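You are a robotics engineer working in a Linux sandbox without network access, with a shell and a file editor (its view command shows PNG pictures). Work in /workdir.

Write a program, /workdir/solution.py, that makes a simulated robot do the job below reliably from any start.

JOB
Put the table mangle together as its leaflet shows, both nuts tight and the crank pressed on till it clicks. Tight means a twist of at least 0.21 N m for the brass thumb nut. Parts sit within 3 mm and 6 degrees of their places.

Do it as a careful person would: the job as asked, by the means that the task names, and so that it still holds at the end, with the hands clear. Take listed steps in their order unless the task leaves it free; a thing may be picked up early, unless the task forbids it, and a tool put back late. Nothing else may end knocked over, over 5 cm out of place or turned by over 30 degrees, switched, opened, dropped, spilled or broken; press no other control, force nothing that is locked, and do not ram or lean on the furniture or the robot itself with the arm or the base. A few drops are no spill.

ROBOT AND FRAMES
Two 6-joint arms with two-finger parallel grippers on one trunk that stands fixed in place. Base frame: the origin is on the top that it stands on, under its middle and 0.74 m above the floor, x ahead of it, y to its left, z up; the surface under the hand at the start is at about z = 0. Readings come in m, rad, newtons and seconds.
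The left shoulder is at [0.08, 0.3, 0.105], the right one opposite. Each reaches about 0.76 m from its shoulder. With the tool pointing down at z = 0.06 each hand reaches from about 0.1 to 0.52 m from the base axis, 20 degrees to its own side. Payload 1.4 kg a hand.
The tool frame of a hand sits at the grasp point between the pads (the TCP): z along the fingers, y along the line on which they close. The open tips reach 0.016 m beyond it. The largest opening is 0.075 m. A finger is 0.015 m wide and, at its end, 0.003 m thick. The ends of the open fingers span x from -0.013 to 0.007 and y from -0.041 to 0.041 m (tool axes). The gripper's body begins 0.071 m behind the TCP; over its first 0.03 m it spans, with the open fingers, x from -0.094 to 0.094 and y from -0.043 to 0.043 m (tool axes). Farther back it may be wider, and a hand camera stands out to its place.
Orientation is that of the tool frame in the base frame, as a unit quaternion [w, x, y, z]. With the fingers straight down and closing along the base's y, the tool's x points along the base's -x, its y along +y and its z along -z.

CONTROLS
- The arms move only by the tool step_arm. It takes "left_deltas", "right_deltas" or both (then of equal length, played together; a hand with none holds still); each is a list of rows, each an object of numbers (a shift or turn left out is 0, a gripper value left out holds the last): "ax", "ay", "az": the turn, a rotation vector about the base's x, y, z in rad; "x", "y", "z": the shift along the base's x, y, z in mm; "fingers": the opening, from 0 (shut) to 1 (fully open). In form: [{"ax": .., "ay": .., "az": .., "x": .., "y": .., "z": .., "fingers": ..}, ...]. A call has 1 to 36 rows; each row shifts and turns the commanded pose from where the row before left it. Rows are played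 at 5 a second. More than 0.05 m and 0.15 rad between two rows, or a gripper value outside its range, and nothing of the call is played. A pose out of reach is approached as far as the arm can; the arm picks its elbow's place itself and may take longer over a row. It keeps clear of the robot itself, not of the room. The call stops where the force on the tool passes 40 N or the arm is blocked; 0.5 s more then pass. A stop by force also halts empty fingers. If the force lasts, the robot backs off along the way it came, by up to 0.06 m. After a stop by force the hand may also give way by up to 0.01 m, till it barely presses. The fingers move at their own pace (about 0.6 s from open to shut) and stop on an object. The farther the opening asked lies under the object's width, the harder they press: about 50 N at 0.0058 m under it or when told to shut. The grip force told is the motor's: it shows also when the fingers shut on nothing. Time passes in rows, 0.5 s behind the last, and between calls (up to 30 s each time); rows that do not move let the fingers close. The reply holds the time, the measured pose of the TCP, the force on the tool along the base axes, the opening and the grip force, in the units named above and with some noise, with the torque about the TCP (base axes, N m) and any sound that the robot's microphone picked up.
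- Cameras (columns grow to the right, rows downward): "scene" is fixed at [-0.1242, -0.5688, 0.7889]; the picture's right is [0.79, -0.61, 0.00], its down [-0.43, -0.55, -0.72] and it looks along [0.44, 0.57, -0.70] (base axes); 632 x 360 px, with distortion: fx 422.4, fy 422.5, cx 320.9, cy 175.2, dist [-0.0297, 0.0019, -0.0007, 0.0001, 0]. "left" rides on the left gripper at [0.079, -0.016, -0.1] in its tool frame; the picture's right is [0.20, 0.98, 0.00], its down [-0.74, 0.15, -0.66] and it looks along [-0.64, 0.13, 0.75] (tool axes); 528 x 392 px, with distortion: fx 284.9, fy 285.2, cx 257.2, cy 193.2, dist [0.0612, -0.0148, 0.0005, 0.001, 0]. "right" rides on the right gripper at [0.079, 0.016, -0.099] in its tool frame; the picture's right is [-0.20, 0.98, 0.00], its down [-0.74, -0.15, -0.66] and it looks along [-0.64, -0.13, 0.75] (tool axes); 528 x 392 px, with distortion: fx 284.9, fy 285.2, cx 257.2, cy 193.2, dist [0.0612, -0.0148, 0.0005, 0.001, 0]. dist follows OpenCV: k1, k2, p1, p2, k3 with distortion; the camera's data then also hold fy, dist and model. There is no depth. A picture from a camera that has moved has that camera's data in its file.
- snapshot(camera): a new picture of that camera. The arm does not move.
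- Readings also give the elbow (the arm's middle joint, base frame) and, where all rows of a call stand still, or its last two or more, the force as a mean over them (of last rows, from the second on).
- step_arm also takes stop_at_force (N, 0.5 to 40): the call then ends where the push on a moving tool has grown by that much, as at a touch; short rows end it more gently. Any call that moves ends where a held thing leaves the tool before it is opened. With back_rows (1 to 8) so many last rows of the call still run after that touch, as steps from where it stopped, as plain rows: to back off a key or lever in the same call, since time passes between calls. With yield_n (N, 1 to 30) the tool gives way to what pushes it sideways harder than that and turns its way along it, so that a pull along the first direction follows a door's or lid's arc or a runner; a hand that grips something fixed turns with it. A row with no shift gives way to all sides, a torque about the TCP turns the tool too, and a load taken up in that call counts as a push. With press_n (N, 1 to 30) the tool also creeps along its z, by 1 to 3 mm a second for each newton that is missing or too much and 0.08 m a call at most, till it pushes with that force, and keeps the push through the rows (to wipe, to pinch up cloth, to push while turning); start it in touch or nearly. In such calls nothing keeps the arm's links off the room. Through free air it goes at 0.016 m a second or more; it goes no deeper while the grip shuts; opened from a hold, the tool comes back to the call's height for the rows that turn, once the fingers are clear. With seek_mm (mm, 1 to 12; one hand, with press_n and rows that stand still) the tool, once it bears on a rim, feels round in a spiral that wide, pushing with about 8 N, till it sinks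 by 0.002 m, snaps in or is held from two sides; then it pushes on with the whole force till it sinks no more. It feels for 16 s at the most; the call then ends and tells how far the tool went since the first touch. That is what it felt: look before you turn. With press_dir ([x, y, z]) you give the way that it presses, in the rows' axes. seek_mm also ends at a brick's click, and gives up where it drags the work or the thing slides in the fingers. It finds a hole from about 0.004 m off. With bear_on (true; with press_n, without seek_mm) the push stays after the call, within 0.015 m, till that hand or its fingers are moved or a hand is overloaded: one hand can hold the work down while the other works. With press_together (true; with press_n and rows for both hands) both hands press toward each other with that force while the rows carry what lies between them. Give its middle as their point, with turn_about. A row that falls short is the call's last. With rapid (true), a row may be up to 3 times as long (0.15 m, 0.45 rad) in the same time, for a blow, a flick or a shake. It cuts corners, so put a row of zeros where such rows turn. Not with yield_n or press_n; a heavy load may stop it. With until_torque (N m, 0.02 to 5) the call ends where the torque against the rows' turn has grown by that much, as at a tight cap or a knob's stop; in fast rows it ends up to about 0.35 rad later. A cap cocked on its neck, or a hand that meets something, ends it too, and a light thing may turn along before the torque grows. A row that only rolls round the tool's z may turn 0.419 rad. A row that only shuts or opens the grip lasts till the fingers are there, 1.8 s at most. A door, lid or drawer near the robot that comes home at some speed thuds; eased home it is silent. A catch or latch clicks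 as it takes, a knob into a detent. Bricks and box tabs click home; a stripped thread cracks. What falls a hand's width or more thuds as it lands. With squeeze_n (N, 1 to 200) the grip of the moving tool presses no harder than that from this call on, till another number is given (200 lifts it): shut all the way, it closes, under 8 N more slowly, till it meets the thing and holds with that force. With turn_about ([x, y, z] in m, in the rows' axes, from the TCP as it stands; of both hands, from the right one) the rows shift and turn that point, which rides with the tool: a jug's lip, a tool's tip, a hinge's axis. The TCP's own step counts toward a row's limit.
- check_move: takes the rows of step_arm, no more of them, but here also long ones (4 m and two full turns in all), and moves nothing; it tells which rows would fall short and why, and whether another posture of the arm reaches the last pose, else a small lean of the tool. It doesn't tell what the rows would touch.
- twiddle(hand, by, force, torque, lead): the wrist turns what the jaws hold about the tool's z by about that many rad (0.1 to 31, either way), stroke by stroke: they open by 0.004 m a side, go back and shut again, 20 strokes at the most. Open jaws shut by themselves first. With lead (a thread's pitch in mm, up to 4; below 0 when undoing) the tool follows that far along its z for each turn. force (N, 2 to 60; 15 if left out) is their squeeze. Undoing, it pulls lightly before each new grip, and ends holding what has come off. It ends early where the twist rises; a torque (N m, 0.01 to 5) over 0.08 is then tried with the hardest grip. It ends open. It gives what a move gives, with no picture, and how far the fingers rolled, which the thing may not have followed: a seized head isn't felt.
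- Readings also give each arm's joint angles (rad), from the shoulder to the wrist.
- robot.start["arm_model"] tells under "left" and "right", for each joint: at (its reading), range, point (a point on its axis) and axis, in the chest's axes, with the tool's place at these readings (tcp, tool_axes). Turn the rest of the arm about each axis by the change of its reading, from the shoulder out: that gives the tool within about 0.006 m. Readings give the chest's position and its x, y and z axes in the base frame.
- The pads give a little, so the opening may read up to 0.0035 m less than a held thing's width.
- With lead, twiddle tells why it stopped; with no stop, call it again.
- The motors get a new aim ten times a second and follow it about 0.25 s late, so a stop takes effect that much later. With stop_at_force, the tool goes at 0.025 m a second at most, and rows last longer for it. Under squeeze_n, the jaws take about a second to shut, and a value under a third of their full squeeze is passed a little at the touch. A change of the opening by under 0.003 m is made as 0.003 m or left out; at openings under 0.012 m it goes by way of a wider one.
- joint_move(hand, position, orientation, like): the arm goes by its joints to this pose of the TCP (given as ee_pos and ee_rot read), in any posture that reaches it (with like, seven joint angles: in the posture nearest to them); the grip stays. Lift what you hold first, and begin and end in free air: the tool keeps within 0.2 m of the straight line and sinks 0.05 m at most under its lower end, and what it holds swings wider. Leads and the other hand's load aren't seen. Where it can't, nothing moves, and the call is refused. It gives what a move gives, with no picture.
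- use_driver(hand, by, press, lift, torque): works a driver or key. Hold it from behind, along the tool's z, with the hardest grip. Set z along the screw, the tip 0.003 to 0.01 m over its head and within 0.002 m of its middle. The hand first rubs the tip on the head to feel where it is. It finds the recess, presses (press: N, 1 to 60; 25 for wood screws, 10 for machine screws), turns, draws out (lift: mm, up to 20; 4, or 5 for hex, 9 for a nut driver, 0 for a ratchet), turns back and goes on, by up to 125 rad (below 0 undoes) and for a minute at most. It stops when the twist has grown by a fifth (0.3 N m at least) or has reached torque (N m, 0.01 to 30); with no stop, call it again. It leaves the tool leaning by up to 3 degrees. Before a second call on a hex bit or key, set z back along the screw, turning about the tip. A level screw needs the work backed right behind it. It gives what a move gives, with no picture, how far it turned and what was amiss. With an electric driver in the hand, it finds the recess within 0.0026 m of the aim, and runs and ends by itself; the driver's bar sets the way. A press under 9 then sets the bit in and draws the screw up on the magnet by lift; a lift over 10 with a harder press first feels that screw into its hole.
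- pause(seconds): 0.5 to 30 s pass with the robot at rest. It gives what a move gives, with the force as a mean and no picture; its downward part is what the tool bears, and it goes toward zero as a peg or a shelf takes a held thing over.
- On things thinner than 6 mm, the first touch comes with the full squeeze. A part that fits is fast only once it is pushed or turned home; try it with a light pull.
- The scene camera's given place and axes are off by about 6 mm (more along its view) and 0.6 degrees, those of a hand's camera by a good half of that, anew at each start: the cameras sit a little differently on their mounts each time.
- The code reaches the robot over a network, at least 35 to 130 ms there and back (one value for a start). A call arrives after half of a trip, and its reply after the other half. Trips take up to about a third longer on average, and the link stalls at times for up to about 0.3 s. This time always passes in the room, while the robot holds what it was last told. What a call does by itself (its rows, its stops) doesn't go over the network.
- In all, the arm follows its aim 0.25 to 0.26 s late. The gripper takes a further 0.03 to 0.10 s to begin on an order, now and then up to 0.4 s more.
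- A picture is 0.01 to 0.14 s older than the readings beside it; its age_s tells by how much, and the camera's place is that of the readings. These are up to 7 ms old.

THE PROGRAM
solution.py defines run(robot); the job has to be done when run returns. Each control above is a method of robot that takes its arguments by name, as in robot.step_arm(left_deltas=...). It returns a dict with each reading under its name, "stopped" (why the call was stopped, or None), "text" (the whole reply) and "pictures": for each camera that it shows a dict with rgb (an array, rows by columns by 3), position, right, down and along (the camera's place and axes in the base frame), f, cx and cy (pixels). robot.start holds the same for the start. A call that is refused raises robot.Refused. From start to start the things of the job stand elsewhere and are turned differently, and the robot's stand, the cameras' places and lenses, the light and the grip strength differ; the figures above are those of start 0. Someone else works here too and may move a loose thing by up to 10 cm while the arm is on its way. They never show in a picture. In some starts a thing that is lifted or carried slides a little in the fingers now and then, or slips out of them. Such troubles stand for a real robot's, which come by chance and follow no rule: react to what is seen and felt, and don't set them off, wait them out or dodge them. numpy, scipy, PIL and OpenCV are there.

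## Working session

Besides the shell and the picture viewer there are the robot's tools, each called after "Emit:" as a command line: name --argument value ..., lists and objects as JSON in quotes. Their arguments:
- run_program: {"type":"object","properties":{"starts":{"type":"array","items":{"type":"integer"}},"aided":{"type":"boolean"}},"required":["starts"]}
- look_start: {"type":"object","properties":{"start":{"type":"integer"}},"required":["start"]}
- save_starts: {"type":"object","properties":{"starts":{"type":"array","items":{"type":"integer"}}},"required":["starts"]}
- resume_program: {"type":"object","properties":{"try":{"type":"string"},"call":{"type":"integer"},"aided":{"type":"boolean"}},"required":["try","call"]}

Start 0 reads:
clock: 0.0
left_ee_pos: [0.3968, 0.2963, 0.1168]
left_ee_rot: [-0.007, 0.0, 1.0, -0.003]
left_ft_force: [1.0, 1.2, 0.7]
left_wrist_torque: [0.0, 0.0, -0.02]
left_finger_gap: 0.075
left_grip_force: 0.1
left_joint angles: [0.007, 0.44, 0.0, 1.323, 1.395, 1.566, 0.007]
left_elbow: [0.192, 0.2989, 0.3441]
right_ee_pos: [0.3974, -0.2968, 0.1219]
right_ee_rot: [-0.011, 0.0, 1.0, 0.002]
right_ft_force: [0.5, 1.0, 0.5]
right_wrist_torque: [0.0, 0.02, 0.01]
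right_finger_gap: 0.075
right_grip_force: 0.1
right_joint angles: [0.007, 0.452, 0.0, 1.285, 1.428, 1.567, 0.007]
right_elbow: [0.1949, -0.299, 0.3429]
chest position: [0.0, -0.0001, 0.105]
chest axes: [[1.0, 0.0, 0.0], [0.0, 1.0, 0.0], [0.0, 0.0, 1.0]]
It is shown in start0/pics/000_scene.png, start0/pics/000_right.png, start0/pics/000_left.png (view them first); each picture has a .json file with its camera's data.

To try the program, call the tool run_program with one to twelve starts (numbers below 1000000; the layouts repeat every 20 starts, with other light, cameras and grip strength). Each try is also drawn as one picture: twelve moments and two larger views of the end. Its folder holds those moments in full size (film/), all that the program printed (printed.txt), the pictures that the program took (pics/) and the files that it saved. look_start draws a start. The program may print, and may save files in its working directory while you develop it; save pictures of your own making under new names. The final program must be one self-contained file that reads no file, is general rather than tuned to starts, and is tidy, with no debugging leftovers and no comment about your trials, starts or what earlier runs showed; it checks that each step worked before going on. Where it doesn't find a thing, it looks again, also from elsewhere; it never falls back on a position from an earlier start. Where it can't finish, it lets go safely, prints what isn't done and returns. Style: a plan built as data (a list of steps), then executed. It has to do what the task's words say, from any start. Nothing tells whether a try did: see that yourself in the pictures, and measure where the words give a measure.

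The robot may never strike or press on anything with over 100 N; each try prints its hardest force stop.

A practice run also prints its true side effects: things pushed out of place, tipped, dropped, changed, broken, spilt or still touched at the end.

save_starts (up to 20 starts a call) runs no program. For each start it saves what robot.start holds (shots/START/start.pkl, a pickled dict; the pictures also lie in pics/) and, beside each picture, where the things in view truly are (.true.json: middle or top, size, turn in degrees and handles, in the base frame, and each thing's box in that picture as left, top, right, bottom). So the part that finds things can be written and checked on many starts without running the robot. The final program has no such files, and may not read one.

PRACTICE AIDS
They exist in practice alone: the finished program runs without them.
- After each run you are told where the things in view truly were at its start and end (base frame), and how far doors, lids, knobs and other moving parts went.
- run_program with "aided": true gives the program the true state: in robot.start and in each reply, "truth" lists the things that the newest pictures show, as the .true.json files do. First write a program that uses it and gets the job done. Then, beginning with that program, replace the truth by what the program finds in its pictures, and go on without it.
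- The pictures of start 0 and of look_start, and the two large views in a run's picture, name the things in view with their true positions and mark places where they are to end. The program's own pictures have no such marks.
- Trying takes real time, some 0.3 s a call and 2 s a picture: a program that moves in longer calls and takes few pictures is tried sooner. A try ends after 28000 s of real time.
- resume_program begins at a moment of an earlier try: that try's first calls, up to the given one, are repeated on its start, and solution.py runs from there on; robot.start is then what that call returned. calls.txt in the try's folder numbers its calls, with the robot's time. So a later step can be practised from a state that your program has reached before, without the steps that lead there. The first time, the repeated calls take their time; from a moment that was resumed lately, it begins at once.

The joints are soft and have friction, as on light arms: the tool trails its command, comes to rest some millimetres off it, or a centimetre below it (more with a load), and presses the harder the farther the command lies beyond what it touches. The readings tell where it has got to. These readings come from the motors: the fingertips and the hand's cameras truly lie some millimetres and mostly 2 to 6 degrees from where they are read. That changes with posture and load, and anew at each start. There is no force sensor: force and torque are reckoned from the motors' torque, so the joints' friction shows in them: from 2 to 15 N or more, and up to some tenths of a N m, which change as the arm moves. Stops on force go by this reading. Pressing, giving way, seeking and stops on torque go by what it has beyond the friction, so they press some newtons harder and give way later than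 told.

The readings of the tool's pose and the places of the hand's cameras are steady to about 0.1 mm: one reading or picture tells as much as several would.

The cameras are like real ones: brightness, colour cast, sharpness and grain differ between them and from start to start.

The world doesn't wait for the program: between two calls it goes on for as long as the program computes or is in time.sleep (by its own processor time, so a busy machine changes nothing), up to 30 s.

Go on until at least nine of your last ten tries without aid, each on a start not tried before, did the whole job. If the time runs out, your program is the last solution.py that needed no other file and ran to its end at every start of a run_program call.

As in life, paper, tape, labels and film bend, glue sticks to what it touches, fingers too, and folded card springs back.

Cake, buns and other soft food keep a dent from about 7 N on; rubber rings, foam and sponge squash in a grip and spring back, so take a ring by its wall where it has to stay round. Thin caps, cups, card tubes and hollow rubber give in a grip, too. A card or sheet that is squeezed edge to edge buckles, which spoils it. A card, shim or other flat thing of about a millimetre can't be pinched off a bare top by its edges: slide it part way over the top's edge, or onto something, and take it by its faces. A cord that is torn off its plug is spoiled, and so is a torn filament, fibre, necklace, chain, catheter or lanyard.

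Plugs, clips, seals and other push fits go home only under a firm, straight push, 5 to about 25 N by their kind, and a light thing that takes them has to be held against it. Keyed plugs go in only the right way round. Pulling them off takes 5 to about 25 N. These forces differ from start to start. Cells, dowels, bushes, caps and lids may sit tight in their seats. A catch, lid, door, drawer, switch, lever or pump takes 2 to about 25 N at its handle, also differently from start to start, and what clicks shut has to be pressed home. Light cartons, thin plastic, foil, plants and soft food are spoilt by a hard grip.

```bash
cd /workdir; ls -laR . | head -50; cat start0/pics/*.json; nproc; free -g; python3 -c "import cv2, scipy, numpy; print(cv2.__version__, scipy.__version__, numpy.__version__)"; pip list 2>/dev/null
```

```text
.:
total 16
drwxr-xr-x  4 agent agent 4096 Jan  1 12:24 .
drwxr-xr-x 22 root  root  4096 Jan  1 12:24 ..
drwxr-xr-x  2 agent agent 4096 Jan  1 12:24 pics
drwxr-xr-x  3 agent agent 4096 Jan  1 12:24 start0

./pics:
total 8
drwxr-xr-x 2 agent agent 4096 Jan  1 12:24 .
drwxr-xr-x 4 agent agent 4096 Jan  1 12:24 ..

./start0:
total 12
drwxr-xr-x 3 agent agent 4096 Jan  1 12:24 .
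drwxr-xr-x 4 agent agent 4096 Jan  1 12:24 ..
drwxr-xr-x 2 agent agent 4096 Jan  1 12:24 pics

./start0/pics:
total 1036
drwxr-xr-x 2 agent agent   4096 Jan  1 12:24 .
drwxr-xr-x 3 agent agent   4096 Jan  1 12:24 ..
-rw-r--r-- 1 agent agent    272 Jan  1  1970 000_left.json
-rw-r--r-- 1 agent agent 291255 Jan  1  1970 000_left.png
-rw-r--r-- 1 agent agent    276 Jan  1  1970 000_right.json
-rw-r--r-- 1 agent agent 317873 Jan  1  1970 000_right.png
-rw-r--r-- 1 agent agent    278 Jan  1  1970 000_scene.json
-rw-r--r-- 1 agent agent 425632 Jan  1  1970 000_scene.png
{"position": [0.3185, 0.2808, 0.2182], "right": [-0.202, 0.9794, -0.0017], "down": [0.7474, 0.1552, 0.646], "along": [0.633, 0.1293, -0.7633], "f": 284.9, "cx": 257.2, "cy": 193.2, "fy": 285.2, "dist": [0.0612, -0.0148, 0.0005, 0.001, 0], "model": "radial", "age_s": 0.09}{"position": [0.321, -0.2815, 0.2229], "right": [0.2028, 0.9792, 0.0007], "down": [0.7527, -0.1564, 0.6395], "along": [0.6263, -0.1292, -0.7688], "f": 284.9, "cx": 257.2, "cy": 193.2, "fy": 285.2, "dist": [0.0612, -0.0148, 0.0005, 0.001, 0], "model": "radial", "age_s": 0.098}{"position": [-0.1242, -0.5688, 0.7889], "right": [0.7885, -0.615, 0.0], "down": [-0.4277, -0.5484, -0.7186], "along": [0.4419, 0.5666, -0.6955], "f": 422.4, "cx": 320.9, "cy": 175.2, "fy": 422.5, "dist": [-0.0297, 0.0019, -0.0007, 0.0001, 0], "model": "radial", "age_s": 0.101}2
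               total        used        free      shared  buff/cache   available
Mem:               3           0           3           0           0           3
Swap:              0           0           0
4.12.0 1.16.1 2.3.5
```

View /workdir/start0/pics/000_scene.png

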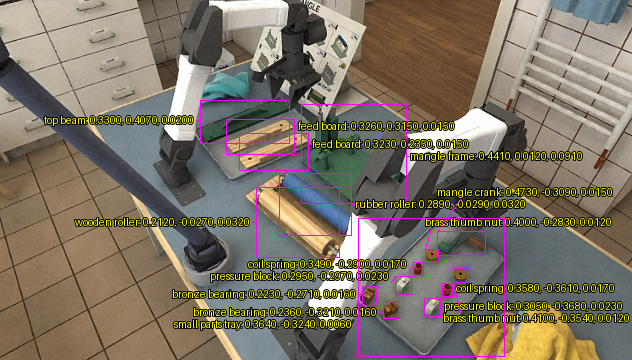

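View /workdir/start0/pics/000_right.png

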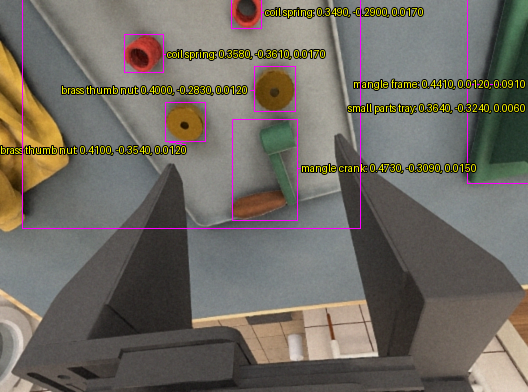

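View /workdir/start0/pics/000_left.png

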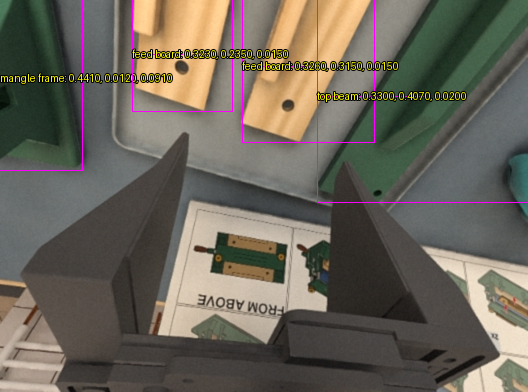

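Emit:
save_starts --starts '[0,1,2,3,4,5,6,7,8,9,10,11,12,13,14,15,16,17,18,19]'

```text
shots/0: start.pkl, pics/000_scene.true.json, pics/000_right.true.json, pics/000_left.true.json
shots/1: start.pkl, pics/000_scene.true.json, pics/000_right.true.json, pics/000_left.true.json
shots/2: start.pkl, pics/000_scene.true.json, pics/000_right.true.json, pics/000_left.true.json
shots/3: start.pkl, pics/000_scene.true.json, pics/000_right.true.json, pics/000_left.true.json
shots/4: start.pkl, pics/000_scene.true.json, pics/000_right.true.json, pics/000_left.true.json
shots/5: start.pkl, pics/000_scene.true.json, pics/000_right.true.json, pics/000_left.true.json
shots/6: start.pkl, pics/000_scene.true.json, pics/000_right.true.json, pics/000_left.true.json
shots/7: start.pkl, pics/000_scene.true.json, pics/000_right.true.json, pics/000_left.true.json
shots/8: start.pkl, pics/000_scene.true.json, pics/000_right.true.json, pics/000_left.true.json
shots/9: start.pkl, pics/000_scene.true.json, pics/000_right.true.json, pics/000_left.true.json
shots/10: start.pkl, pics/000_scene.true.json, pics/000_right.true.json, pics/000_left.true.json
shots/11: start.pkl, pics/000_scene.true.json, pics/000_right.true.json, pics/000_left.true.json
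shots/12: start.pkl, pics/000_scene.true.json, pics/000_right.true.json, pics/000_left.true.json
shots/13: start.pkl, pics/000_scene.true.json, pics/000_right.true.json, pics/000_left.true.json
shots/14: start.pkl, pics/000_scene.true.json, pics/000_right.true.json, pics/000_left.true.json
shots/15: start.pkl, pics/000_scene.true.json, pics/000_right.true.json, pics/000_left.true.json
shots/16: start.pkl, pics/000_scene.true.json, pics/000_right.true.json, pics/000_left.true.json
shots/17: start.pkl, pics/000_scene.true.json, pics/000_right.true.json, pics/000_left.true.json
shots/18: start.pkl, pics/000_scene.true.json, pics/000_right.true.json, pics/000_left.true.json
shots/19: start.pkl, pics/000_scene.true.json, pics/000_right.true.json, pics/000_left.true.json
```

Emit:
look_start --start 1

```text
clock: 0.0
left_ee_pos: [0.3979, 0.2967, 0.1117]
left_ee_rot: [-0.005, 0.0, 1.0, -0.003]
left_ft_force: [0.0, 0.6, 0.3]
left_wrist_torque: [-0.03, 0.0, 0.02]
left_finger_gap: 0.075
left_grip_force: 0.1
left_joint angles: [0.007, 0.44, 0.0, 1.342, 1.372, 1.566, 0.007]
left_elbow: [0.192, 0.2991, 0.3441]
right_ee_pos: [0.3992, -0.2966, 0.121]
right_ee_rot: [-0.01, 0.001, 1.0, 0.002]
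right_ft_force: [-1.1, -0.1, 0.3]
right_wrist_torque: [-0.02, -0.07, 0.01]
right_finger_gap: 0.075
right_grip_force: 0.0
right_joint angles: [0.007, 0.456, 0.0, 1.285, 1.421, 1.566, 0.007]
right_elbow: [0.1958, -0.2991, 0.3419]
chest position: [0.0, 0.0, 0.105]
chest axes: [[1.0, 0.0, 0.0], [0.0, 1.0, 0.0], [0.0, 0.0, 1.0]]
pictures: runs/002_start1/pics/000_scene.png, runs/002_start1/pics/000_right.png, runs/002_start1/pics/000_left.png
```

```bash
cd /workdir; ls -R shots/0 runs; cat shots/0/pics/000_scene.true.json; echo; cat shots/0/pics/000_right.true.json; python3 -c "
import pickle
d=pickle.load(open('shots/0/start.pkl','rb'))
for k,v in d.items():
    if k=='pictures':
        for c,p in v.items(): print(c,{a:(b if a!='rgb' else b.shape) for a,b in p.items()})
    else: print(k,':',v)
"
```

```text
runs:
002_start1

runs/002_start1:
pics

runs/002_start1/pics:
000_left.json
000_left.png
000_right.json
000_right.png
000_scene.json
000_scene.png

shots/0:
pics
start.pkl

shots/0/pics:
000_left.json
000_left.png
000_left.true.json
000_right.json
000_right.png
000_right.true.json
000_scene.json
000_scene.png
000_scene.true.json
{"time_s": 0.0, "things": [{"name": "mangle frame", "centre": [0.441, 0.012, 0.091], "size": [0.29, 0.155, 0.182], "yaw": -87.0, "tilt": 0, "foot_top_z": [0.0, 0.182], "box": [301, 104, 406, 203]}, {"name": "bronze bearing", "centre": [0.236, -0.321, 0.016], "size": [0.015, 0.027, 0.024], "yaw": -101.0, "tilt": 0, "foot_top_z": [0.004, 0.028], "box": [383, 301, 399, 318]}, {"name": "pressure block", "centre": [0.295, -0.297, 0.023], "size": [0.015, 0.027, 0.038], "yaw": -82.0, "tilt": 0, "foot_top_z": [0.004, 0.042], "box": [395, 276, 411, 294]}, {"name": "coil spring", "centre": [0.349, -0.29, 0.017], "size": [0.017, 0.016, 0.026], "yaw": -82.0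, "tilt": 0, "foot_top_z": [0.004, 0.03], "box": [413, 262, 423, 275]}, {"name": "bronze bearing", "centre": [0.223, -0.271, 0.016], "size": [0.015, 0.027, 0.024], "yaw": 109.0, "tilt": 0, "foot_top_z": [0.004, 0.028], "box": [362, 286, 376, 305]}, {"name": "pressure block", "centre": [0.305, -0.368, 0.023], "size": [0.015, 0.027, 0.038], "yaw": -82.0, "tilt": 0, "foot_top_z": [0.004, 0.042], "box": [424, 298, 440, 316]}, {"name": "coil spring", "centre": [0.358, -0.361, 0.017], "size": [0.017, 0.016, 0.026], "yaw": -82.0, "tilt": 0, "foot_top_z": [0.004, 0.03], "box": [442, 283, 452, 296]}, {"name": "wooden roller", "centre": [0.212, -0.027, 0.032], "size": [0.044, 0.044, 0.28], "yaw": 7.0, "tilt": 90, "foot_top_z": [0.006, 0.058], "box": [256, 187, 339, 257]}, {"name": "rubber roller", "centre": [0.289, -0.029, 0.032], "size": [0.044, 0.044, 0.302], "yaw": 7.0, "tilt": 90, "foot_top_z": [0.006, 0.058], "box": [279, 173, 351, 235]}, {"name": "feed board", "centre": [0.326, 0.315, 0.015], "size": [0.2, 0.05, 0.022], "yaw": -2.0, "tilt": 0, "foot_top_z": [0.004, 0.026], "box": [226, 119, 294, 154]}, {"name": "feed board", "centre": [0.323, 0.235, 0.015], "size": [0.2, 0.05, 0.022], "yaw": -2.0, "tilt": 0, "foot_top_z": [0.004, 0.026], "box": [239, 133, 308, 170]}, {"name": "top beam", "centre": [0.33, 0.407, 0.02], "size": [0.276, 0.06, 0.032], "yaw": -2.0, "tilt": 0, "foot_top_z": [0.004, 0.036], "box": [200, 100, 289, 143]}, {"name": "brass thumb nut", "centre": [0.4, -0.283, 0.012], "size": [0.028, 0.028, 0.016], "yaw": -82.0, "tilt": 0, "foot_top_z": [0.004, 0.02], "box": [425, 249, 438, 261]}, {"name": "brass thumb nut", "centre": [0.41, -0.354, 0.012], "size": [0.028, 0.028, 0.016], "yaw": -82.0, "tilt": 0, "foot_top_z": [0.004, 0.02], "box": [453, 268, 467, 282]},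 {"name": "mangle crank", "centre": [0.473, -0.309, 0.015], "size": [0.084, 0.022, 0.076], "yaw": 7.0, "tilt": 90, "foot_top_z": [0.004, 0.026], "box": [437, 231, 485, 255]}, {"name": "small parts tray", "centre": [0.364, -0.324, 0.006], "size": [0.17, 0.31, 0.012], "yaw": -82.0, "tilt": 0, "foot_top_z": [0.0, 0.012], "box": [358, 218, 504, 356]}]}
{"time_s": 0.0, "things": [{"name": "mangle frame", "centre": [0.441, 0.012, 0.091], "size": [0.29, 0.155, 0.182], "yaw": -87.0, "tilt": 0, "foot_top_z": [0.0, 0.182], "box": [467, -12, 534, 183]}, {"name": "bronze bearing", "centre": [0.236, -0.321, 0.016], "size": [0.015, 0.027, 0.024], "yaw": -101.0, "tilt": 0, "foot_top_z": [0.004, 0.028]}, {"name": "pressure block", "centre": [0.295, -0.297, 0.023], "size": [0.015, 0.027, 0.038], "yaw": -82.0, "tilt": 0, "foot_top_z": [0.004, 0.042]}, {"name": "coil spring", "centre": [0.349, -0.29, 0.017], "size": [0.017, 0.016, 0.026], "yaw": -82.0, "tilt": 0, "foot_top_z": [0.004, 0.03], "box": [231, -7, 261, 28]}, {"name": "bronze bearing", "centre": [0.223, -0.271, 0.016], "size": [0.015, 0.027, 0.024], "yaw": 109.0, "tilt": 0, "foot_top_z": [0.004, 0.028]}, {"name": "pressure block", "centre": [0.305, -0.368, 0.023], "size": [0.015, 0.027, 0.038], "yaw": -82.0, "tilt": 0, "foot_top_z": [0.004, 0.042]}, {"name": "coil spring", "centre": [0.358, -0.361, 0.017], "size": [0.017, 0.016, 0.026], "yaw": -82.0, "tilt": 0, "foot_top_z": [0.004, 0.03], "box": [124, 34, 163, 72]}, {"name": "wooden roller", "centre": [0.212, -0.027, 0.032], "size": [0.044, 0.044, 0.28], "yaw": 7.0, "tilt": 90, "foot_top_z": [0.006, 0.058]}, {"name": "rubber roller", "centre": [0.289, -0.029, 0.032], "size": [0.044, 0.044, 0.302], "yaw": 7.0, "tilt": 90, "foot_top_z": [0.006, 0.058]}, {"name": "feed board", "centre":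 [0.326, 0.315, 0.015], "size": [0.2, 0.05, 0.022], "yaw": -2.0, "tilt": 0, "foot_top_z": [0.004, 0.026]}, {"name": "feed board", "centre": [0.323, 0.235, 0.015], "size": [0.2, 0.05, 0.022], "yaw": -2.0, "tilt": 0, "foot_top_z": [0.004, 0.026]}, {"name": "top beam", "centre": [0.33, 0.407, 0.02], "size": [0.276, 0.06, 0.032], "yaw": -2.0, "tilt": 0, "foot_top_z": [0.004, 0.036]}, {"name": "brass thumb nut", "centre": [0.4, -0.283, 0.012], "size": [0.028, 0.028, 0.016], "yaw": -82.0, "tilt": 0, "foot_top_z": [0.004, 0.02], "box": [254, 66, 295, 111]}, {"name": "brass thumb nut", "centre": [0.41, -0.354, 0.012], "size": [0.028, 0.028, 0.016], "yaw": -82.0, "tilt": 0, "foot_top_z": [0.004, 0.02], "box": [165, 102, 205, 141]}, {"name": "mangle crank", "centre": [0.473, -0.309, 0.015], "size": [0.084, 0.022, 0.076], "yaw": 7.0, "tilt": 90, "foot_top_z": [0.004, 0.026], "box": [232, 119, 297, 220]}, {"name": "small parts tray", "centre": [0.364, -0.324, 0.006], "size": [0.17, 0.31, 0.012], "yaw": -82.0, "tilt": 0, "foot_top_z": [0.0, 0.012], "box": [22, -11, 360, 228]}]}stopped : None
text : clock: 0.0
left_ee_pos: [0.3968, 0.2963, 0.1168]
left_ee_rot: [-0.007, 0.0, 1.0, -0.003]
left_ft_force: [1.0, 1.2, 0.7]
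left_wrist_torque: [0.0, 0.0, -0.02]
left_finger_gap: 0.075
left_grip_force: 0.1
left_joint angles: [0.007, 0.44, 0.0, 1.323, 1.395, 1.566, 0.007]
left_elbow: [0.192, 0.2989, 0.3441]
right_ee_pos: [0.3974, -0.2968, 0.1219]
right_ee_rot: [-0.011, 0.0, 1.0, 0.002]
right_ft_force: [0.5, 1.0, 0.5]
right_wrist_torque: [0.0, 0.02, 0.01]
right_finger_gap: 0.075
right_grip_force: 0.1
right_joint angles: [0.007, 0.452, 0.0, 1.285, 1.428, 1.567, 0.007]
right_elbow: [0.1949, -0.299, 0.3429]
chest position: [0.0, -0.0001, 0.105]
chest axes: [[1.0, 0.0, 0.0], [0.0, 1.0, 0.0], [0.0, 0.0, 1.0]]
clock : 0.0
left_ee_pos : [0.3968, 0.2963, 0.1168]
left_ee_rot : [-0.007, 0.0, 1.0, -0.003]
left_ft_force : [1.0, 1.2, 0.7]
left_wrist_torque : [0.0, 0.0, -0.02]
left_finger_gap : 0.075
left_grip_force : 0.1
left_joint angles : [0.007, 0.44, 0.0, 1.323, 1.395, 1.566, 0.007]
left_elbow : [0.192, 0.2989, 0.3441]
right_ee_pos : [0.3974, -0.2968, 0.1219]
right_ee_rot : [-0.011, 0.0, 1.0, 0.002]
right_ft_force : [0.5, 1.0, 0.5]
right_wrist_torque : [0.0, 0.02, 0.01]
right_finger_gap : 0.075
right_grip_force : 0.1
right_joint angles : [0.007, 0.452, 0.0, 1.285, 1.428, 1.567, 0.007]
right_elbow : [0.1949, -0.299, 0.3429]
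chest position : [0.0, -0.0001, 0.105]
chest axes : [[1.0, 0.0, 0.0], [0.0, 1.0, 0.0], [0.0, 0.0, 1.0]]
scene {'position': array([-0.1242, -0.5688,  0.7889]), 'right': array([ 0.7885, -0.615 ,  0.    ]), 'down': array([-0.4277, -0.5484, -0.7186]), 'along': array([ 0.4419,  0.5666, -0.6955]), 'f': 422.4, 'cx': 320.9, 'cy': 175.2, 'fy': 422.5, 'dist': array([-0.0297,  0.0019, -0.0007,  0.0001,  0.    ]), 'model': 'radial', 'age_s': 0.101, 'rgb': (360, 632, 3)}
right {'position': array([ 0.321 , -0.2815,  0.2229]), 'right': array([2.028e-01, 9.792e-01, 7.000e-04]), 'down': array([ 0.7527, -0.1564,  0.6395]), 'along': array([ 0.6263, -0.1292, -0.7688]), 'f': 284.9, 'cx': 257.2, 'cy': 193.2, 'fy': 285.2, 'dist': array([ 0.0612, -0.0148,  0.0005,  0.001 ,  0.    ]), 'model': 'radial', 'age_s': 0.098, 'rgb': (392, 528, 3)}
left {'position': array([0.3185, 0.2808, 0.2182]), 'right': array([-0.202 ,  0.9794, -0.0017]), 'down': array([0.7474, 0.1552, 0.646 ]), 'along': array([ 0.633 ,  0.1293, -0.7633]), 'f': 284.9, 'cx': 257.2, 'cy': 193.2, 'fy': 285.2, 'dist': array([ 0.0612, -0.0148,  0.0005,  0.001 ,  0.    ]), 'model': 'radial', 'age_s': 0.09, 'rgb': (392, 528, 3)}
arm_model : {'left': {'at': [0.00716, 0.43912, 0.0, 1.32244, 1.39487, 1.56539, 0.00628], 'range': [[-2.58309, 3.01942], [-1.53589, 2.05949], [0.0, 0.0], [0.03491, 3.05433], [-1.53589, 1.53589], [0.03491, 3.10669], [-2.05949, 2.05949]], 'point': [[0.06, 0.3, -0.0409], [0.08, 0.2998, 0.0], [0.08, 0.2998, 0.0], [0.1922, 0.299, 0.239], [0.4442, 0.2972, 0.2515], [0.4826, 0.297, 0.1769], [0.4425, 0.2971, 0.1422]], 'axis': [[0.0, 0.0, -1.0], [0.0071, 1.0, 0.0], [0.0, 0.0, 0.0], [0.0071, 1.0, 0.0], [0.0071, 1.0, 0.0], [0.9999, -0.0071, -0.0147], [0.0148, 0.0053, 0.9999]], 'slides': [False, False, False, False, False, False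, False], 'tcp': [0.3966, 0.2964, 0.0118], 'tool_axes': [[-0.9999, 0.0009, 0.0148], [0.0008, 1.0, -0.0053], [-0.0148, -0.0053, -0.9999]]}, 'right': {'at': [0.00698, 0.45204, 0.0, 1.28491, 1.42768, 1.56661, 0.00646], 'range': [[-2.58309, 3.01942], [-1.53589, 2.05949], [0.0, 0.0], [0.03491, 3.05433], [-1.53589, 1.53589], [0.03491, 3.10669], [-2.05949, 2.05949]], 'point': [[0.06, -0.3, -0.0409], [0.08, -0.2998, 0.0], [0.08, -0.2998, 0.0], [0.1953, -0.299, 0.2375], [0.4469, -0.2973, 0.2562], [0.4846, -0.297, 0.1813], [0.4443, -0.2972, 0.1469]], 'axis': [[0.0, 0.0, 1.0], [-0.007, 1.0, 0.0], [0.0, 0.0, 0.0], [-0.007, 1.0, 0.0], [-0.007, 1.0, 0.0], [-0.9997, -0.007, 0.023], [-0.0231, 0.004, -0.9997]], 'slides': [False, False, False, False, False, False, False], 'tcp': [0.3973, -0.2967, 0.0169], 'tool_axes': [[-0.9997, -0.0004, 0.0231], [-0.0003, 1.0, 0.004], [-0.0231, 0.004, -0.9997]]}}
```

View /workdir/runs/002_start1/pics/000_scene.png

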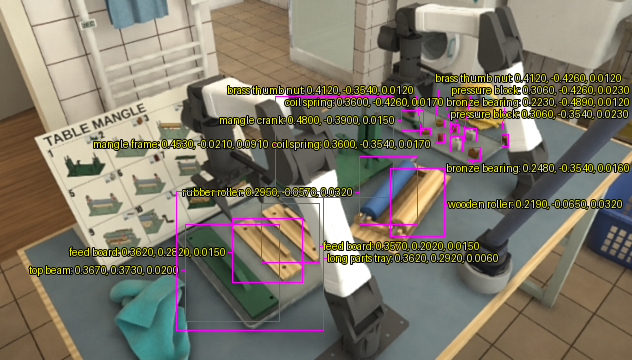

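```bash
cd /workdir; mkdir -p dev v; cat > dev/mont.py <<'E'
import pickle,numpy as np,cv2,json
ims=[]
for s in range(20):
    d=pickle.load(open(f'shots/{s}/start.pkl','rb'))
    p=d['pictures']['scene']; im=p['rgb'][:,:,::-1].copy()
    print(s,p['position'],im.shape,p['f'],d['pictures']['left']['rgb'].shape,d['pictures']['left']['f'],d['pictures']['right']['f'],d['pictures']['left']['dist'],d['left_ee_pos'],d['right_ee_pos'])
    cv2.putText(im,str(s),(5,25),0,1,(0,0,255),2)
    ims.append(cv2.resize(im,(632,360)))
for k in range(0,20,6):
    l=ims[k:k+6]
    while len(l)<6: l.append(np.zeros_like(l[0]))
    cv2.imwrite(f'v/scenes{k}.png',np.vstack([np.hstack(l[i:i+2]) for i in (0,2,4)]))
for s in range(20):
    T={}
    for c in ('scene','left','right'):
        for t in json.load(open(f'shots/{s}/pics/000_{c}.true.json'))['things']:
            T[(t['name'],tuple(t['centre']))]=t
    print('---',s)
    print('; '.join(f"{k[0]} {k[1][0]:.3f},{k[1][1]:.3f},{k[1][2]:.3f} y{t['yaw']:.0f} t{t['tilt']}" for k,t in sorted(T.items())))
E
python3 dev/mont.py
```

```text
0 [-0.1242 -0.5688  0.7889] (360, 632, 3) 422.4 (392, 528, 3) 284.9 284.9 [ 0.0612 -0.0148  0.0005  0.001   0.    ] [0.3968, 0.2963, 0.1168] [0.3974, -0.2968, 0.1219]
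1 [-0.2383  0.6597  0.7254] (360, 632, 3) 458.7 (392, 528, 3) 284.9 284.9 [ 0.0612 -0.0148  0.0005  0.001   0.    ] [0.3979, 0.2967, 0.1117] [0.3992, -0.2966, 0.121]
2 [-0.3752 -0.6635  1.1492] (360, 632, 3) 479.0 (392, 528, 3) 284.9 284.9 [ 0.0612 -0.0148  0.0005  0.001   0.    ] [0.3978, 0.2966, 0.1181] [0.3973, -0.2965, 0.1219]
3 [-0.1715  0.7923  1.0282] (360, 632, 3) 446.0 (392, 528, 3) 284.9 284.9 [ 0.0612 -0.0148  0.0005  0.001   0.    ] [0.3965, 0.2963, 0.1165] [0.3965, -0.2965, 0.1218]
4 [-0.1709 -0.6937  1.263 ] (360, 632, 3) 402.9 (392, 528, 3) 284.9 284.9 [ 0.0612 -0.0148  0.0005  0.001   0.    ] [0.398, 0.2965, 0.1116] [0.398, -0.2966, 0.1218]
5 [0.0168 0.4488 1.1524] (360, 632, 3) 430.6 (392, 528, 3) 284.9 284.9 [ 0.0612 -0.0148  0.0005  0.001   0.    ] [0.3972, 0.2985, 0.1092] [0.3955, -0.2971, 0.1271]
6 [0.0784 0.2626 1.1439] (360, 632, 3) 460.2 (392, 528, 3) 284.9 284.9 [ 0.0612 -0.0148  0.0005  0.001   0.    ] [0.3868, 0.2211, 0.1318] [0.3983, -0.2971, 0.1217]
7 [-0.1769 -0.2585  0.9605] (360, 632, 3) 349.0 (392, 528, 3) 284.9 284.9 [ 0.0612 -0.0148  0.0005  0.001   0.    ] [0.3869, 0.221, 0.1282] [0.3951, -0.297, 0.1228]
8 [-0.2631  0.7742  0.7995] (360, 632, 3) 427.7 (392, 528, 3) 284.9 284.9 [ 0.0612 -0.0148  0.0005  0.001   0.    ] [0.2981, 0.2433, 0.1217] [0.3967, -0.2968, 0.1219]
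9 [-0.6888 -1.2487  0.8773] (360, 632, 3) 479.0 (392, 528, 3) 284.9 284.9 [ 0.0612 -0.0148  0.0005  0.001   0.    ] [0.3971, 0.2965, 0.1261] [0.3956, -0.2966, 0.127]
10 [-0.2882  1.2471  1.3314] (360, 632, 3) 479.0 (392, 528, 3) 284.9 284.9 [ 0.0612 -0.0148  0.0005  0.001   0.    ] [0.3965, 0.2966, 0.1168] [0.3966, -0.2964, 0.1218]
11 [-0.2299  0.6762  0.8978] (360, 632, 3) 421.6 (392, 528, 3) 284.9 284.9 [ 0.0612 -0.0148  0.0005  0.001   0.    ] [0.3963, 0.2972, 0.1347] [0.3965, -0.2968, 0.1219]
12 [-0.2238  0.7805  0.7107] (360, 632, 3) 454.4 (392, 528, 3) 284.9 284.9 [ 0.0612 -0.0148  0.0005  0.001   0.    ] [0.3953, 0.2969, 0.1177] [0.3961, -0.2966, 0.1228]
13 [-0.3708 -0.6364  0.5675] (360, 632, 3) 392.4 (392, 528, 3) 284.9 284.9 [ 0.0612 -0.0148  0.0005  0.001   0.    ] [0.3955, 0.2969, 0.117] [0.397, -0.2962, 0.122]
14 [-0.2905  0.6974  1.2919] (360, 632, 3) 479.0 (392, 528, 3) 284.9 284.9 [ 0.0612 -0.0148  0.0005  0.001   0.    ] [0.3869, 0.2213, 0.1301] [0.3967, -0.2965, 0.122]
15 [0.0438 0.3968 1.1566] (360, 632, 3) 452.4 (392, 528, 3) 284.9 284.9 [ 0.0612 -0.0148  0.0005  0.001   0.    ] [0.3049, 0.297, 0.1201] [0.3974, -0.2964, 0.1221]
16 [0.025  0.718  0.9383] (360, 632, 3) 358.9 (392, 528, 3) 284.9 284.9 [ 0.0612 -0.0148  0.0005  0.001   0.    ] [0.3979, 0.2965, 0.1103] [0.3968, -0.2968, 0.1218]
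17 [-0.1834 -0.5865  1.2774] (360, 632, 3) 415.3 (392, 528, 3) 284.9 284.9 [ 0.0612 -0.0148  0.0005  0.001   0.    ] [0.3976, 0.2965, 0.1187] [0.3975, -0.2969, 0.1221]
18 [-0.5999 -0.7972  0.8314] (360, 632, 3) 479.0 (392, 528, 3) 284.9 284.9 [ 0.0612 -0.0148  0.0005  0.001   0.    ] [0.3962, 0.2966, 0.1239] [0.3967, -0.2969, 0.1283]
19 [-0.4221 -0.6549  1.1173] (360, 632, 3) 474.4 (392, 528, 3) 284.9 284.9 [ 0.0612 -0.0148  0.0005  0.001   0.    ] [0.3987, 0.2965, 0.111] [0.3967, -0.2969, 0.1222]
--- 0
brass thumb nut 0.400,-0.283,0.012 y-82 t0; brass thumb nut 0.410,-0.354,0.012 y-82 t0; bronze bearing 0.223,-0.271,0.016 y109 t0; bronze bearing 0.236,-0.321,0.016 y-101 t0; coil spring 0.349,-0.290,0.017 y-82 t0; coil spring 0.358,-0.361,0.017 y-82 t0; feed board 0.323,0.235,0.015 y-2 t0; feed board 0.326,0.315,0.015 y-2 t0; mangle crank 0.473,-0.309,0.015 y7 t90; mangle frame 0.441,0.012,0.091 y-87 t0; pressure block 0.295,-0.297,0.023 y-82 t0; pressure block 0.305,-0.368,0.023 y-82 t0; rubber roller 0.289,-0.029,0.032 y7 t90; small parts tray 0.364,-0.324,0.006 y-82 t0; top beam 0.330,0.407,0.020 y-2 t0; wooden roller 0.212,-0.027,0.032 y7 t90
--- 1
brass thumb nut 0.412,-0.426,0.012 y-90 t0; brass thumb nut 0.412,-0.354,0.012 y-90 t0; bronze bearing 0.223,-0.489,0.012 y-123 t0; bronze bearing 0.248,-0.354,0.016 y-90 t0; coil spring 0.360,-0.426,0.017 y-90 t0; coil spring 0.360,-0.354,0.017 y-90 t0; feed board 0.357,0.202,0.015 y-3 t0; feed board 0.362,0.282,0.015 y-3 t0; long parts tray 0.362,0.292,0.006 y-93 t0; mangle crank 0.480,-0.390,0.015 y-1 t90; mangle frame 0.453,-0.021,0.091 y-90 t0; pressure block 0.306,-0.426,0.023 y-90 t0; pressure block 0.306,-0.354,0.023 y-90 t0; rubber roller 0.295,-0.057,0.032 y14 t90; top beam 0.367,0.373,0.020 y-3 t0; wooden roller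 0.219,-0.065,0.032 y14 t90
--- 2
brass thumb nut 0.420,-0.334,0.012 y-94 t0; brass thumb nut 0.425,-0.262,0.012 y-94 t0; bronze bearing 0.238,-0.443,0.012 y8 t0; bronze bearing 0.256,-0.323,0.016 y-94 t0; coil spring 0.368,-0.330,0.017 y-94 t0; coil spring 0.373,-0.259,0.017 y-94 t0; feed board 0.317,0.310,0.015 y5 t0; feed board 0.325,0.230,0.015 y5 t0; mangle crank 0.490,-0.302,0.015 y-5 t90; mangle frame 0.434,0.007,0.091 y-91 t0; pressure block 0.314,-0.327,0.023 y-94 t0; pressure block 0.319,-0.255,0.023 y-94 t0; rubber roller 0.291,-0.020,0.032 y6 t90; small parts tray 0.381,-0.295,0.006 y-94 t0; top beam 0.309,0.401,0.020 y5 t0; wooden roller 0.214,-0.017,0.032 y6 t90
--- 3Traceback (most recent call last):
  File "/workdir/dev/mont.py", line 19, in <module>
    print('; '.join(f"{k[0]} {k[1][0]:.3f},{k[1][1]:.3f},{k[1][2]:.3f} y{t['yaw']:.0f} t{t['tilt']}" for k,t in sorted(T.items())))
          ~~~~~~~~~^^^^^^^^^^^^^^^^^^^^^^^^^^^^^^^^^^^^^^^^^^^^^^^^^^^^^^^^^^^^^^^^^^^^^^^^^^^^^^^^^^^^^^^^^^^^^^^^^^^^^^^^^^^^^^^
  File "/workdir/dev/mont.py", line 19, in <genexpr>
    print('; '.join(f"{k[0]} {k[1][0]:.3f},{k[1][1]:.3f},{k[1][2]:.3f} y{t['yaw']:.0f} t{t['tilt']}" for k,t in sorted(T.items())))
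                                                                         ~^^^^^^^
KeyError: 'yaw'
```

View /workdir/v/scenes0.png

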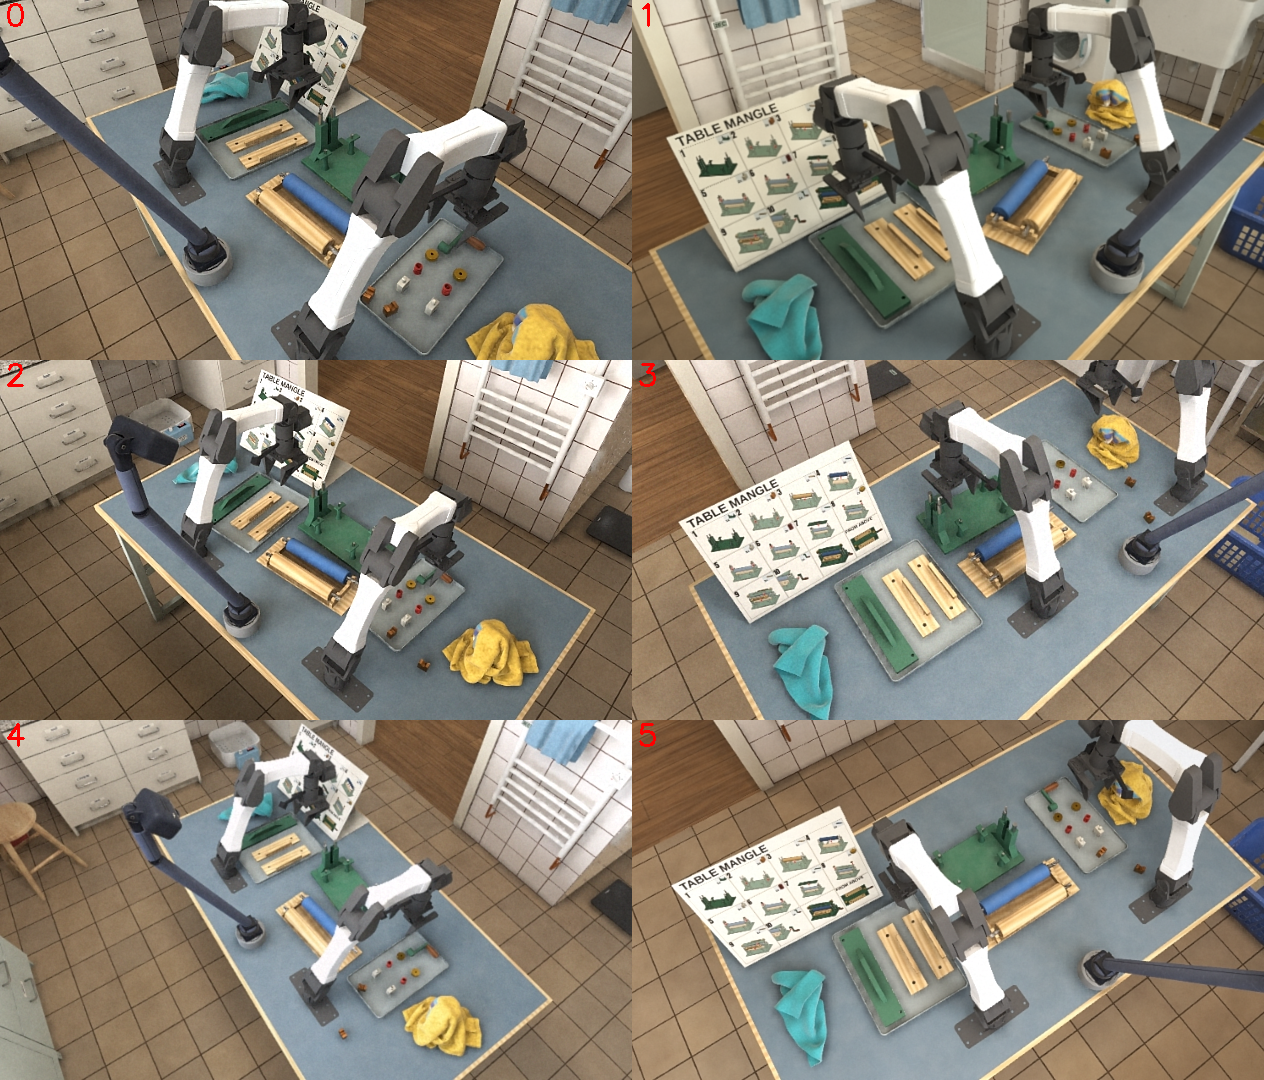

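```bash
cd /workdir; cat > dev/lay.py <<'E'
import json
for s in range(20):
    T={}
    for c in ('scene','left','right'):
        for t in json.load(open(f'shots/{s}/pics/000_{c}.true.json'))['things']:
            T[(t['name'],tuple(t.get('centre',t.get('top',[0,0,0]))))]=t
    print('---',s)
    ab={'brass thumb nut':'nut','bronze bearing':'BR','coil spring':'spr','feed board':'fb','mangle crank':'crank','mangle frame':'FRAME','pressure block':'pb','rubber roller':'rub','wooden roller':'wood','top beam':'beam','small parts tray':'stray','long parts tray':'ltray'}
    print('; '.join(f"{ab.get(k[0],k[0])} {k[1][0]*1000:.0f},{k[1][1]*1000:.0f},{k[1][2]*1000:.0f} y{t.get('yaw')}"+(f" t{t.get('tilt')}" if t.get('tilt') else '') for k,t in sorted(T.items()) if k[0] not in('coil spring',)))
E
python3 dev/lay.py; python3 -c "
import json
for t in json.load(open('shots/3/pics/000_scene.true.json'))['things']:
    if 'yaw' not in t: print(t)"
```

```text
--- 0
nut 400,-283,12 y-82.0; nut 410,-354,12 y-82.0; BR 223,-271,16 y109.0; BR 236,-321,16 y-101.0; fb 323,235,15 y-2.0; fb 326,315,15 y-2.0; crank 473,-309,15 y7.0 t90; FRAME 441,12,91 y-87.0; pb 295,-297,23 y-82.0; pb 305,-368,23 y-82.0; rub 289,-29,32 y7.0 t90; stray 364,-324,6 y-82.0; beam 330,407,20 y-2.0; wood 212,-27,32 y7.0 t90
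--- 1
nut 412,-426,12 y-90.0; nut 412,-354,12 y-90.0; BR 223,-489,12 y-123.0; BR 248,-354,16 y-90.0; fb 357,202,15 y-3.0; fb 362,282,15 y-3.0; ltray 362,292,6 y-93.0; crank 480,-390,15 y-1.0 t90; FRAME 453,-21,91 y-90.0; pb 306,-426,23 y-90.0; pb 306,-354,23 y-90.0; rub 295,-57,32 y14.0 t90; beam 367,373,20 y-3.0; wood 219,-65,32 y14.0 t90
--- 2
nut 420,-334,12 y-94.0; nut 425,-262,12 y-94.0; BR 238,-443,12 y8.0; BR 256,-323,16 y-94.0; fb 317,310,15 y5.0; fb 325,230,15 y5.0; crank 490,-302,15 y-5.0 t90; FRAME 434,7,91 y-91.0; pb 314,-327,23 y-94.0; pb 319,-255,23 y-94.0; rub 291,-20,32 y6.0 t90; stray 381,-295,6 y-94.0; beam 309,401,20 y5.0; wood 214,-17,32 y6.0 t90
--- 3
nut 371,-88,12 y-89.0; BR 64,-136,12 y-105.0; BR 185,-204,12 y97.0; fb 276,480,15 y-4.0; fb 281,560,15 y-4.0; FRAME 402,251,91 y-95.0; pb 264,-17,23 y-89.0; pb 265,-89,23 y-89.0; roller rest 225,232,18 y-92.0; rub 262,220,32 y-2.0 t90; stray 329,-53,6 y-89.0; beam 287,652,20 y-4.0; wood 186,233,32 y-2.0 t90; yellow t-shirt 333,-301,32 yNone
--- 4
nut 377,-356,12 y-89.0; nut 379,-428,12 y-89.0; BR 65,-453,12 y176.0; BR 202,-370,16 y-142.0; fb 276,221,15 y-1.0; fb 277,301,15 y-1.0; ltray 277,311,6 y-91.0; crank 446,-390,15 y0.0 t90; FRAME 390,-33,91 y-93.0; pb 271,-358,23 y-89.0; pb 273,-430,23 y-89.0; rub 241,-118,32 y6.0 t90; beam 278,393,20 y-1.0; wood 164,-115,32 y6.0 t90
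--- 5
nut 430,-282,12 y-91.0; nut 431,-210,12 y-91.0; BR 161,-303,12 y120.0; BR 265,-242,16 y8.0; fb 315,337,15 y-3.0; fb 319,417,15 y-3.0; crank 499,-246,15 y-2.0 t90; FRAME 446,106,91 y-89.0; pb 324,-281,23 y-91.0; pb 325,-209,23 y-91.0; rub 308,38,32 y0.0 t90; stray 389,-245,6 y-91.0; beam 323,509,20 y-3.0; wood 232,49,32 y0.0 t90
--- 6
nut 412,-276,12 y-90.0; nut 412,-204,12 y-90.0; BR 154,-276,12 y77.0; BR 251,-297,16 y-119.0; fb 356,354,15 y-1.0; fb 357,434,15 y-1.0; crank 480,-240,15 y-1.0 t90; FRAME 454,116,91 y-96.0; pb 306,-276,23 y-90.0; pb 306,-204,23 y-90.0; rub 288,106,32 y0.0 t90; stray 370,-240,6 y-90.0; beam 358,526,20 y-1.0; wood 212,117,32 y0.0 t90
--- 7
nut 424,-93,12 y-87.0; nut 427,-165,12 y-87.0; BR 123,-177,12 y146.0; BR 145,-227,12 y-163.0; fb 368,567,15 y1.0; fb 369,487,15 y1.0; crank 494,-126,15 y2.0 t90; FRAME 444,204,91 y-85.0; pb 318,-98,23 y-87.0; pb 321,-170,23 y-87.0; rub 303,192,32 y-1.0 t90; beam 366,659,20 y1.0; wood 228,205,32 y-1.0 t90; yellow t-shirt 383,-351,32 yNone
--- 8
nut 355,-279,12 y-92.0; nut 358,-207,12 y-92.0; BR 204,-293,16 y142.0; BR 204,-167,16 y-72.0; fb 285,369,15 y-4.0; fb 291,449,15 y-4.0; crank 424,-245,15 y-3.0 t90; FRAME 391,123,91 y-87.0; pb 249,-275,23 y-92.0; pb 252,-203,23 y-92.0; rub 254,49,32 y1.0 t90; stray 315,-241,6 y-92.0; beam 297,540,20 y-4.0; wood 178,58,32 y1.0 t90
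--- 9
nut 392,-306,12 y-86.0; nut 396,-378,12 y-86.0; BR 127,-430,12 y-131.0; BR 225,-352,16 y129.0; fb 301,352,15 y5.0; fb 309,272,15 y5.0; crank 462,-337,15 y3.0 t90; FRAME 452,24,91 y-87.0; pb 286,-313,23 y-86.0; pb 291,-385,23 y-86.0; rub 288,11,32 y13.0 t90; stray 352,-345,6 y-86.0; beam 293,444,20 y5.0; wood 211,5,32 y13.0 t90
--- 10
nut 412,-376,12 y-90.0; nut 412,-304,12 y-90.0; BR 258,-288,16 y41.0; fb 370,250,15 y0.0; fb 413,317,15 y-2.0; ltray 370,340,6 y-90.0; crank 480,-340,15 y-1.0 t90; FRAME 445,26,91 y-88.0; pb 306,-376,23 y-90.0; pb 306,-304,23 y-90.0; rub 285,-44,32 y-7.0 t90; stray 370,-340,6 y-90.0; beam 370,422,20 y0.0; wood 211,-24,32 y-7.0 t90
--- 11
nut 409,-266,12 y-93.0; nut 412,-194,12 y-93.0; BR 156,-339,12 y-38.0; BR 246,-160,16 y85.0; fb 315,424,15 y11.0; fb 329,345,15 y11.0; crank 479,-233,15 y-4.0 t90; FRAME 445,110,91 y-87.0; pb 303,-262,23 y-93.0; pb 306,-190,23 y-93.0; rub 295,42,32 y1.0 t90; stray 369,-229,6 y-93.0; beam 298,514,20 y11.0; wood 219,52,32 y1.0 t90
--- 12
nut 423,-280,12 y-88.0; nut 426,-352,12 y-88.0; BR 262,-356,16 y-136.0; fb 313,245,15 y-2.0; fb 316,325,15 y-2.0; ltray 317,335,6 y-92.0; crank 493,-313,15 y1.0 t90; FRAME 450,30,91 y-91.0; pb 317,-284,23 y-88.0; pb 320,-356,23 y-88.0; rub 304,-2,32 y3.0 t90; stray 383,-318,6 y-88.0; beam 320,417,20 y-2.0; wood 228,5,32 y3.0 t90
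--- 13
nut 391,-408,12 y-90.0; nut 391,-336,12 y-90.0; BR 120,-473,12 y-102.0; BR 235,-357,16 y83.0; fb 319,218,15 y-6.0; fb 327,297,15 y-6.0; ltray 328,307,6 y-96.0; crank 459,-372,15 y-1.0 t90; FRAME 450,-48,91 y-97.0; pb 285,-408,23 y-90.0; pb 285,-336,23 y-90.0; rub 296,-90,32 y5.0 t90; beam 336,389,20 y-6.0; wood 219,-86,32 y5.0 t90
--- 14
nut 422,-262,12 y-91.0; nut 423,-190,12 y-91.0; BR 154,-305,12 y151.0; BR 258,-258,16 y-91.0; fb 333,447,15 y3.0; fb 337,367,15 y3.0; crank 491,-227,15 y-2.0 t90; FRAME 433,121,91 y-89.0; pb 316,-259,23 y-91.0; pb 318,-187,23 y-91.0; rub 300,58,32 y0.0 t90; stray 381,-225,6 y-91.0; beam 329,539,20 y3.0; wood 224,70,32 y0.0 t90
--- 15
nut 435,-171,12 y-78.0; nut 450,-241,12 y-78.0; BR 148,-294,12 y-33.0; BR 207,-362,12 y-97.0; fb 350,348,15 y-1.0; fb 352,428,15 y-1.0; crank 509,-191,15 y11.0 t90; FRAME 450,120,91 y-97.0; pb 331,-193,23 y-78.0; pb 347,-264,23 y-78.0; rub 286,74,32 y-3.0 t90; stray 402,-215,6 y-78.0; beam 353,520,20 y-1.0; wood 211,90,32 y-3.0 t90
--- 16
nut 400,-234,12 y-82.0; nut 410,-305,12 y-82.0; BR 235,-294,16 y108.0; BR 254,-359,16 y-172.0; fb 343,388,15 y7.0; fb 353,309,15 y7.0; crank 473,-260,15 y7.0 t90; FRAME 453,54,91 y-82.0; pb 295,-248,23 y-82.0; pb 305,-320,23 y-82.0; rub 306,38,32 y0.0 t90; stray 364,-276,6 y-82.0; beam 331,479,20 y7.0; wood 230,50,32 y0.0 t90
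--- 17
nut 405,-369,12 y-97.0; nut 413,-297,12 y-97.0; BR 129,-425,12 y-10.0; BR 260,-297,16 y-173.0; fb 363,249,15 y-1.0; fb 364,329,15 y-1.0; crank 477,-341,15 y-8.0 t90; FRAME 453,-23,91 y-95.0; pb 299,-356,23 y-97.0; pb 308,-285,23 y-97.0; rub 291,6,32 y-1.0 t90; stray 367,-328,6 y-97.0; beam 366,421,20 y-1.0; wood 215,19,32 y-1.0 t90
--- 18
nut 368,-434,12 y-90.0; nut 368,-362,12 y-90.0; BR 102,-426,12 y-4.0; BR 204,-362,16 y-90.0; fb 276,314,15 y-4.0; fb 294,233,15 y0.0; ltray 295,323,6 y-90.0; crank 436,-397,15 y-1.0 t90; FRAME 392,-15,91 y-87.0; pb 262,-434,23 y-90.0; pb 262,-362,23 y-90.0; rub 241,-39,32 y-2.0 t90; beam 295,405,20 y0.0; wood 166,-25,32 y-2.0 t90
--- 19
nut 399,-364,12 y-97.0; nut 408,-293,12 y-97.0; BR 154,-452,12 y-11.0; BR 254,-461,12 y5.0; fb 331,264,15 y7.0; fb 359,335,15 y4.0; ltray 359,345,6 y-86.0; crank 471,-337,15 y-8.0 t90; FRAME 452,24,91 y-96.0; pb 294,-351,23 y-97.0; pb 303,-279,23 y-97.0; rub 304,1,32 y2.0 t90; beam 352,426,20 y4.0; wood 227,10,32 y2.0 t90
{'name': 'yellow t-shirt', 'centre': [0.333, -0.301, 0.032], 'corners': [[0.432, -0.345, 0.002], [0.262, -0.201, 0.003], [0.232, -0.25, 0.004], [0.38, -0.419, 0.008]], 'top_z': 0.111, 'own_corners': [[0.254, -0.305, 0.001], [0.326, -0.297, 0.001], [0.382, -0.399, 0.001], [0.278, -0.224, 0.001]], 'lies_open': 0.21, 'neck': [0.417, -0.323, 0.005], 'box': [454, 54, 507, 109]}
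```

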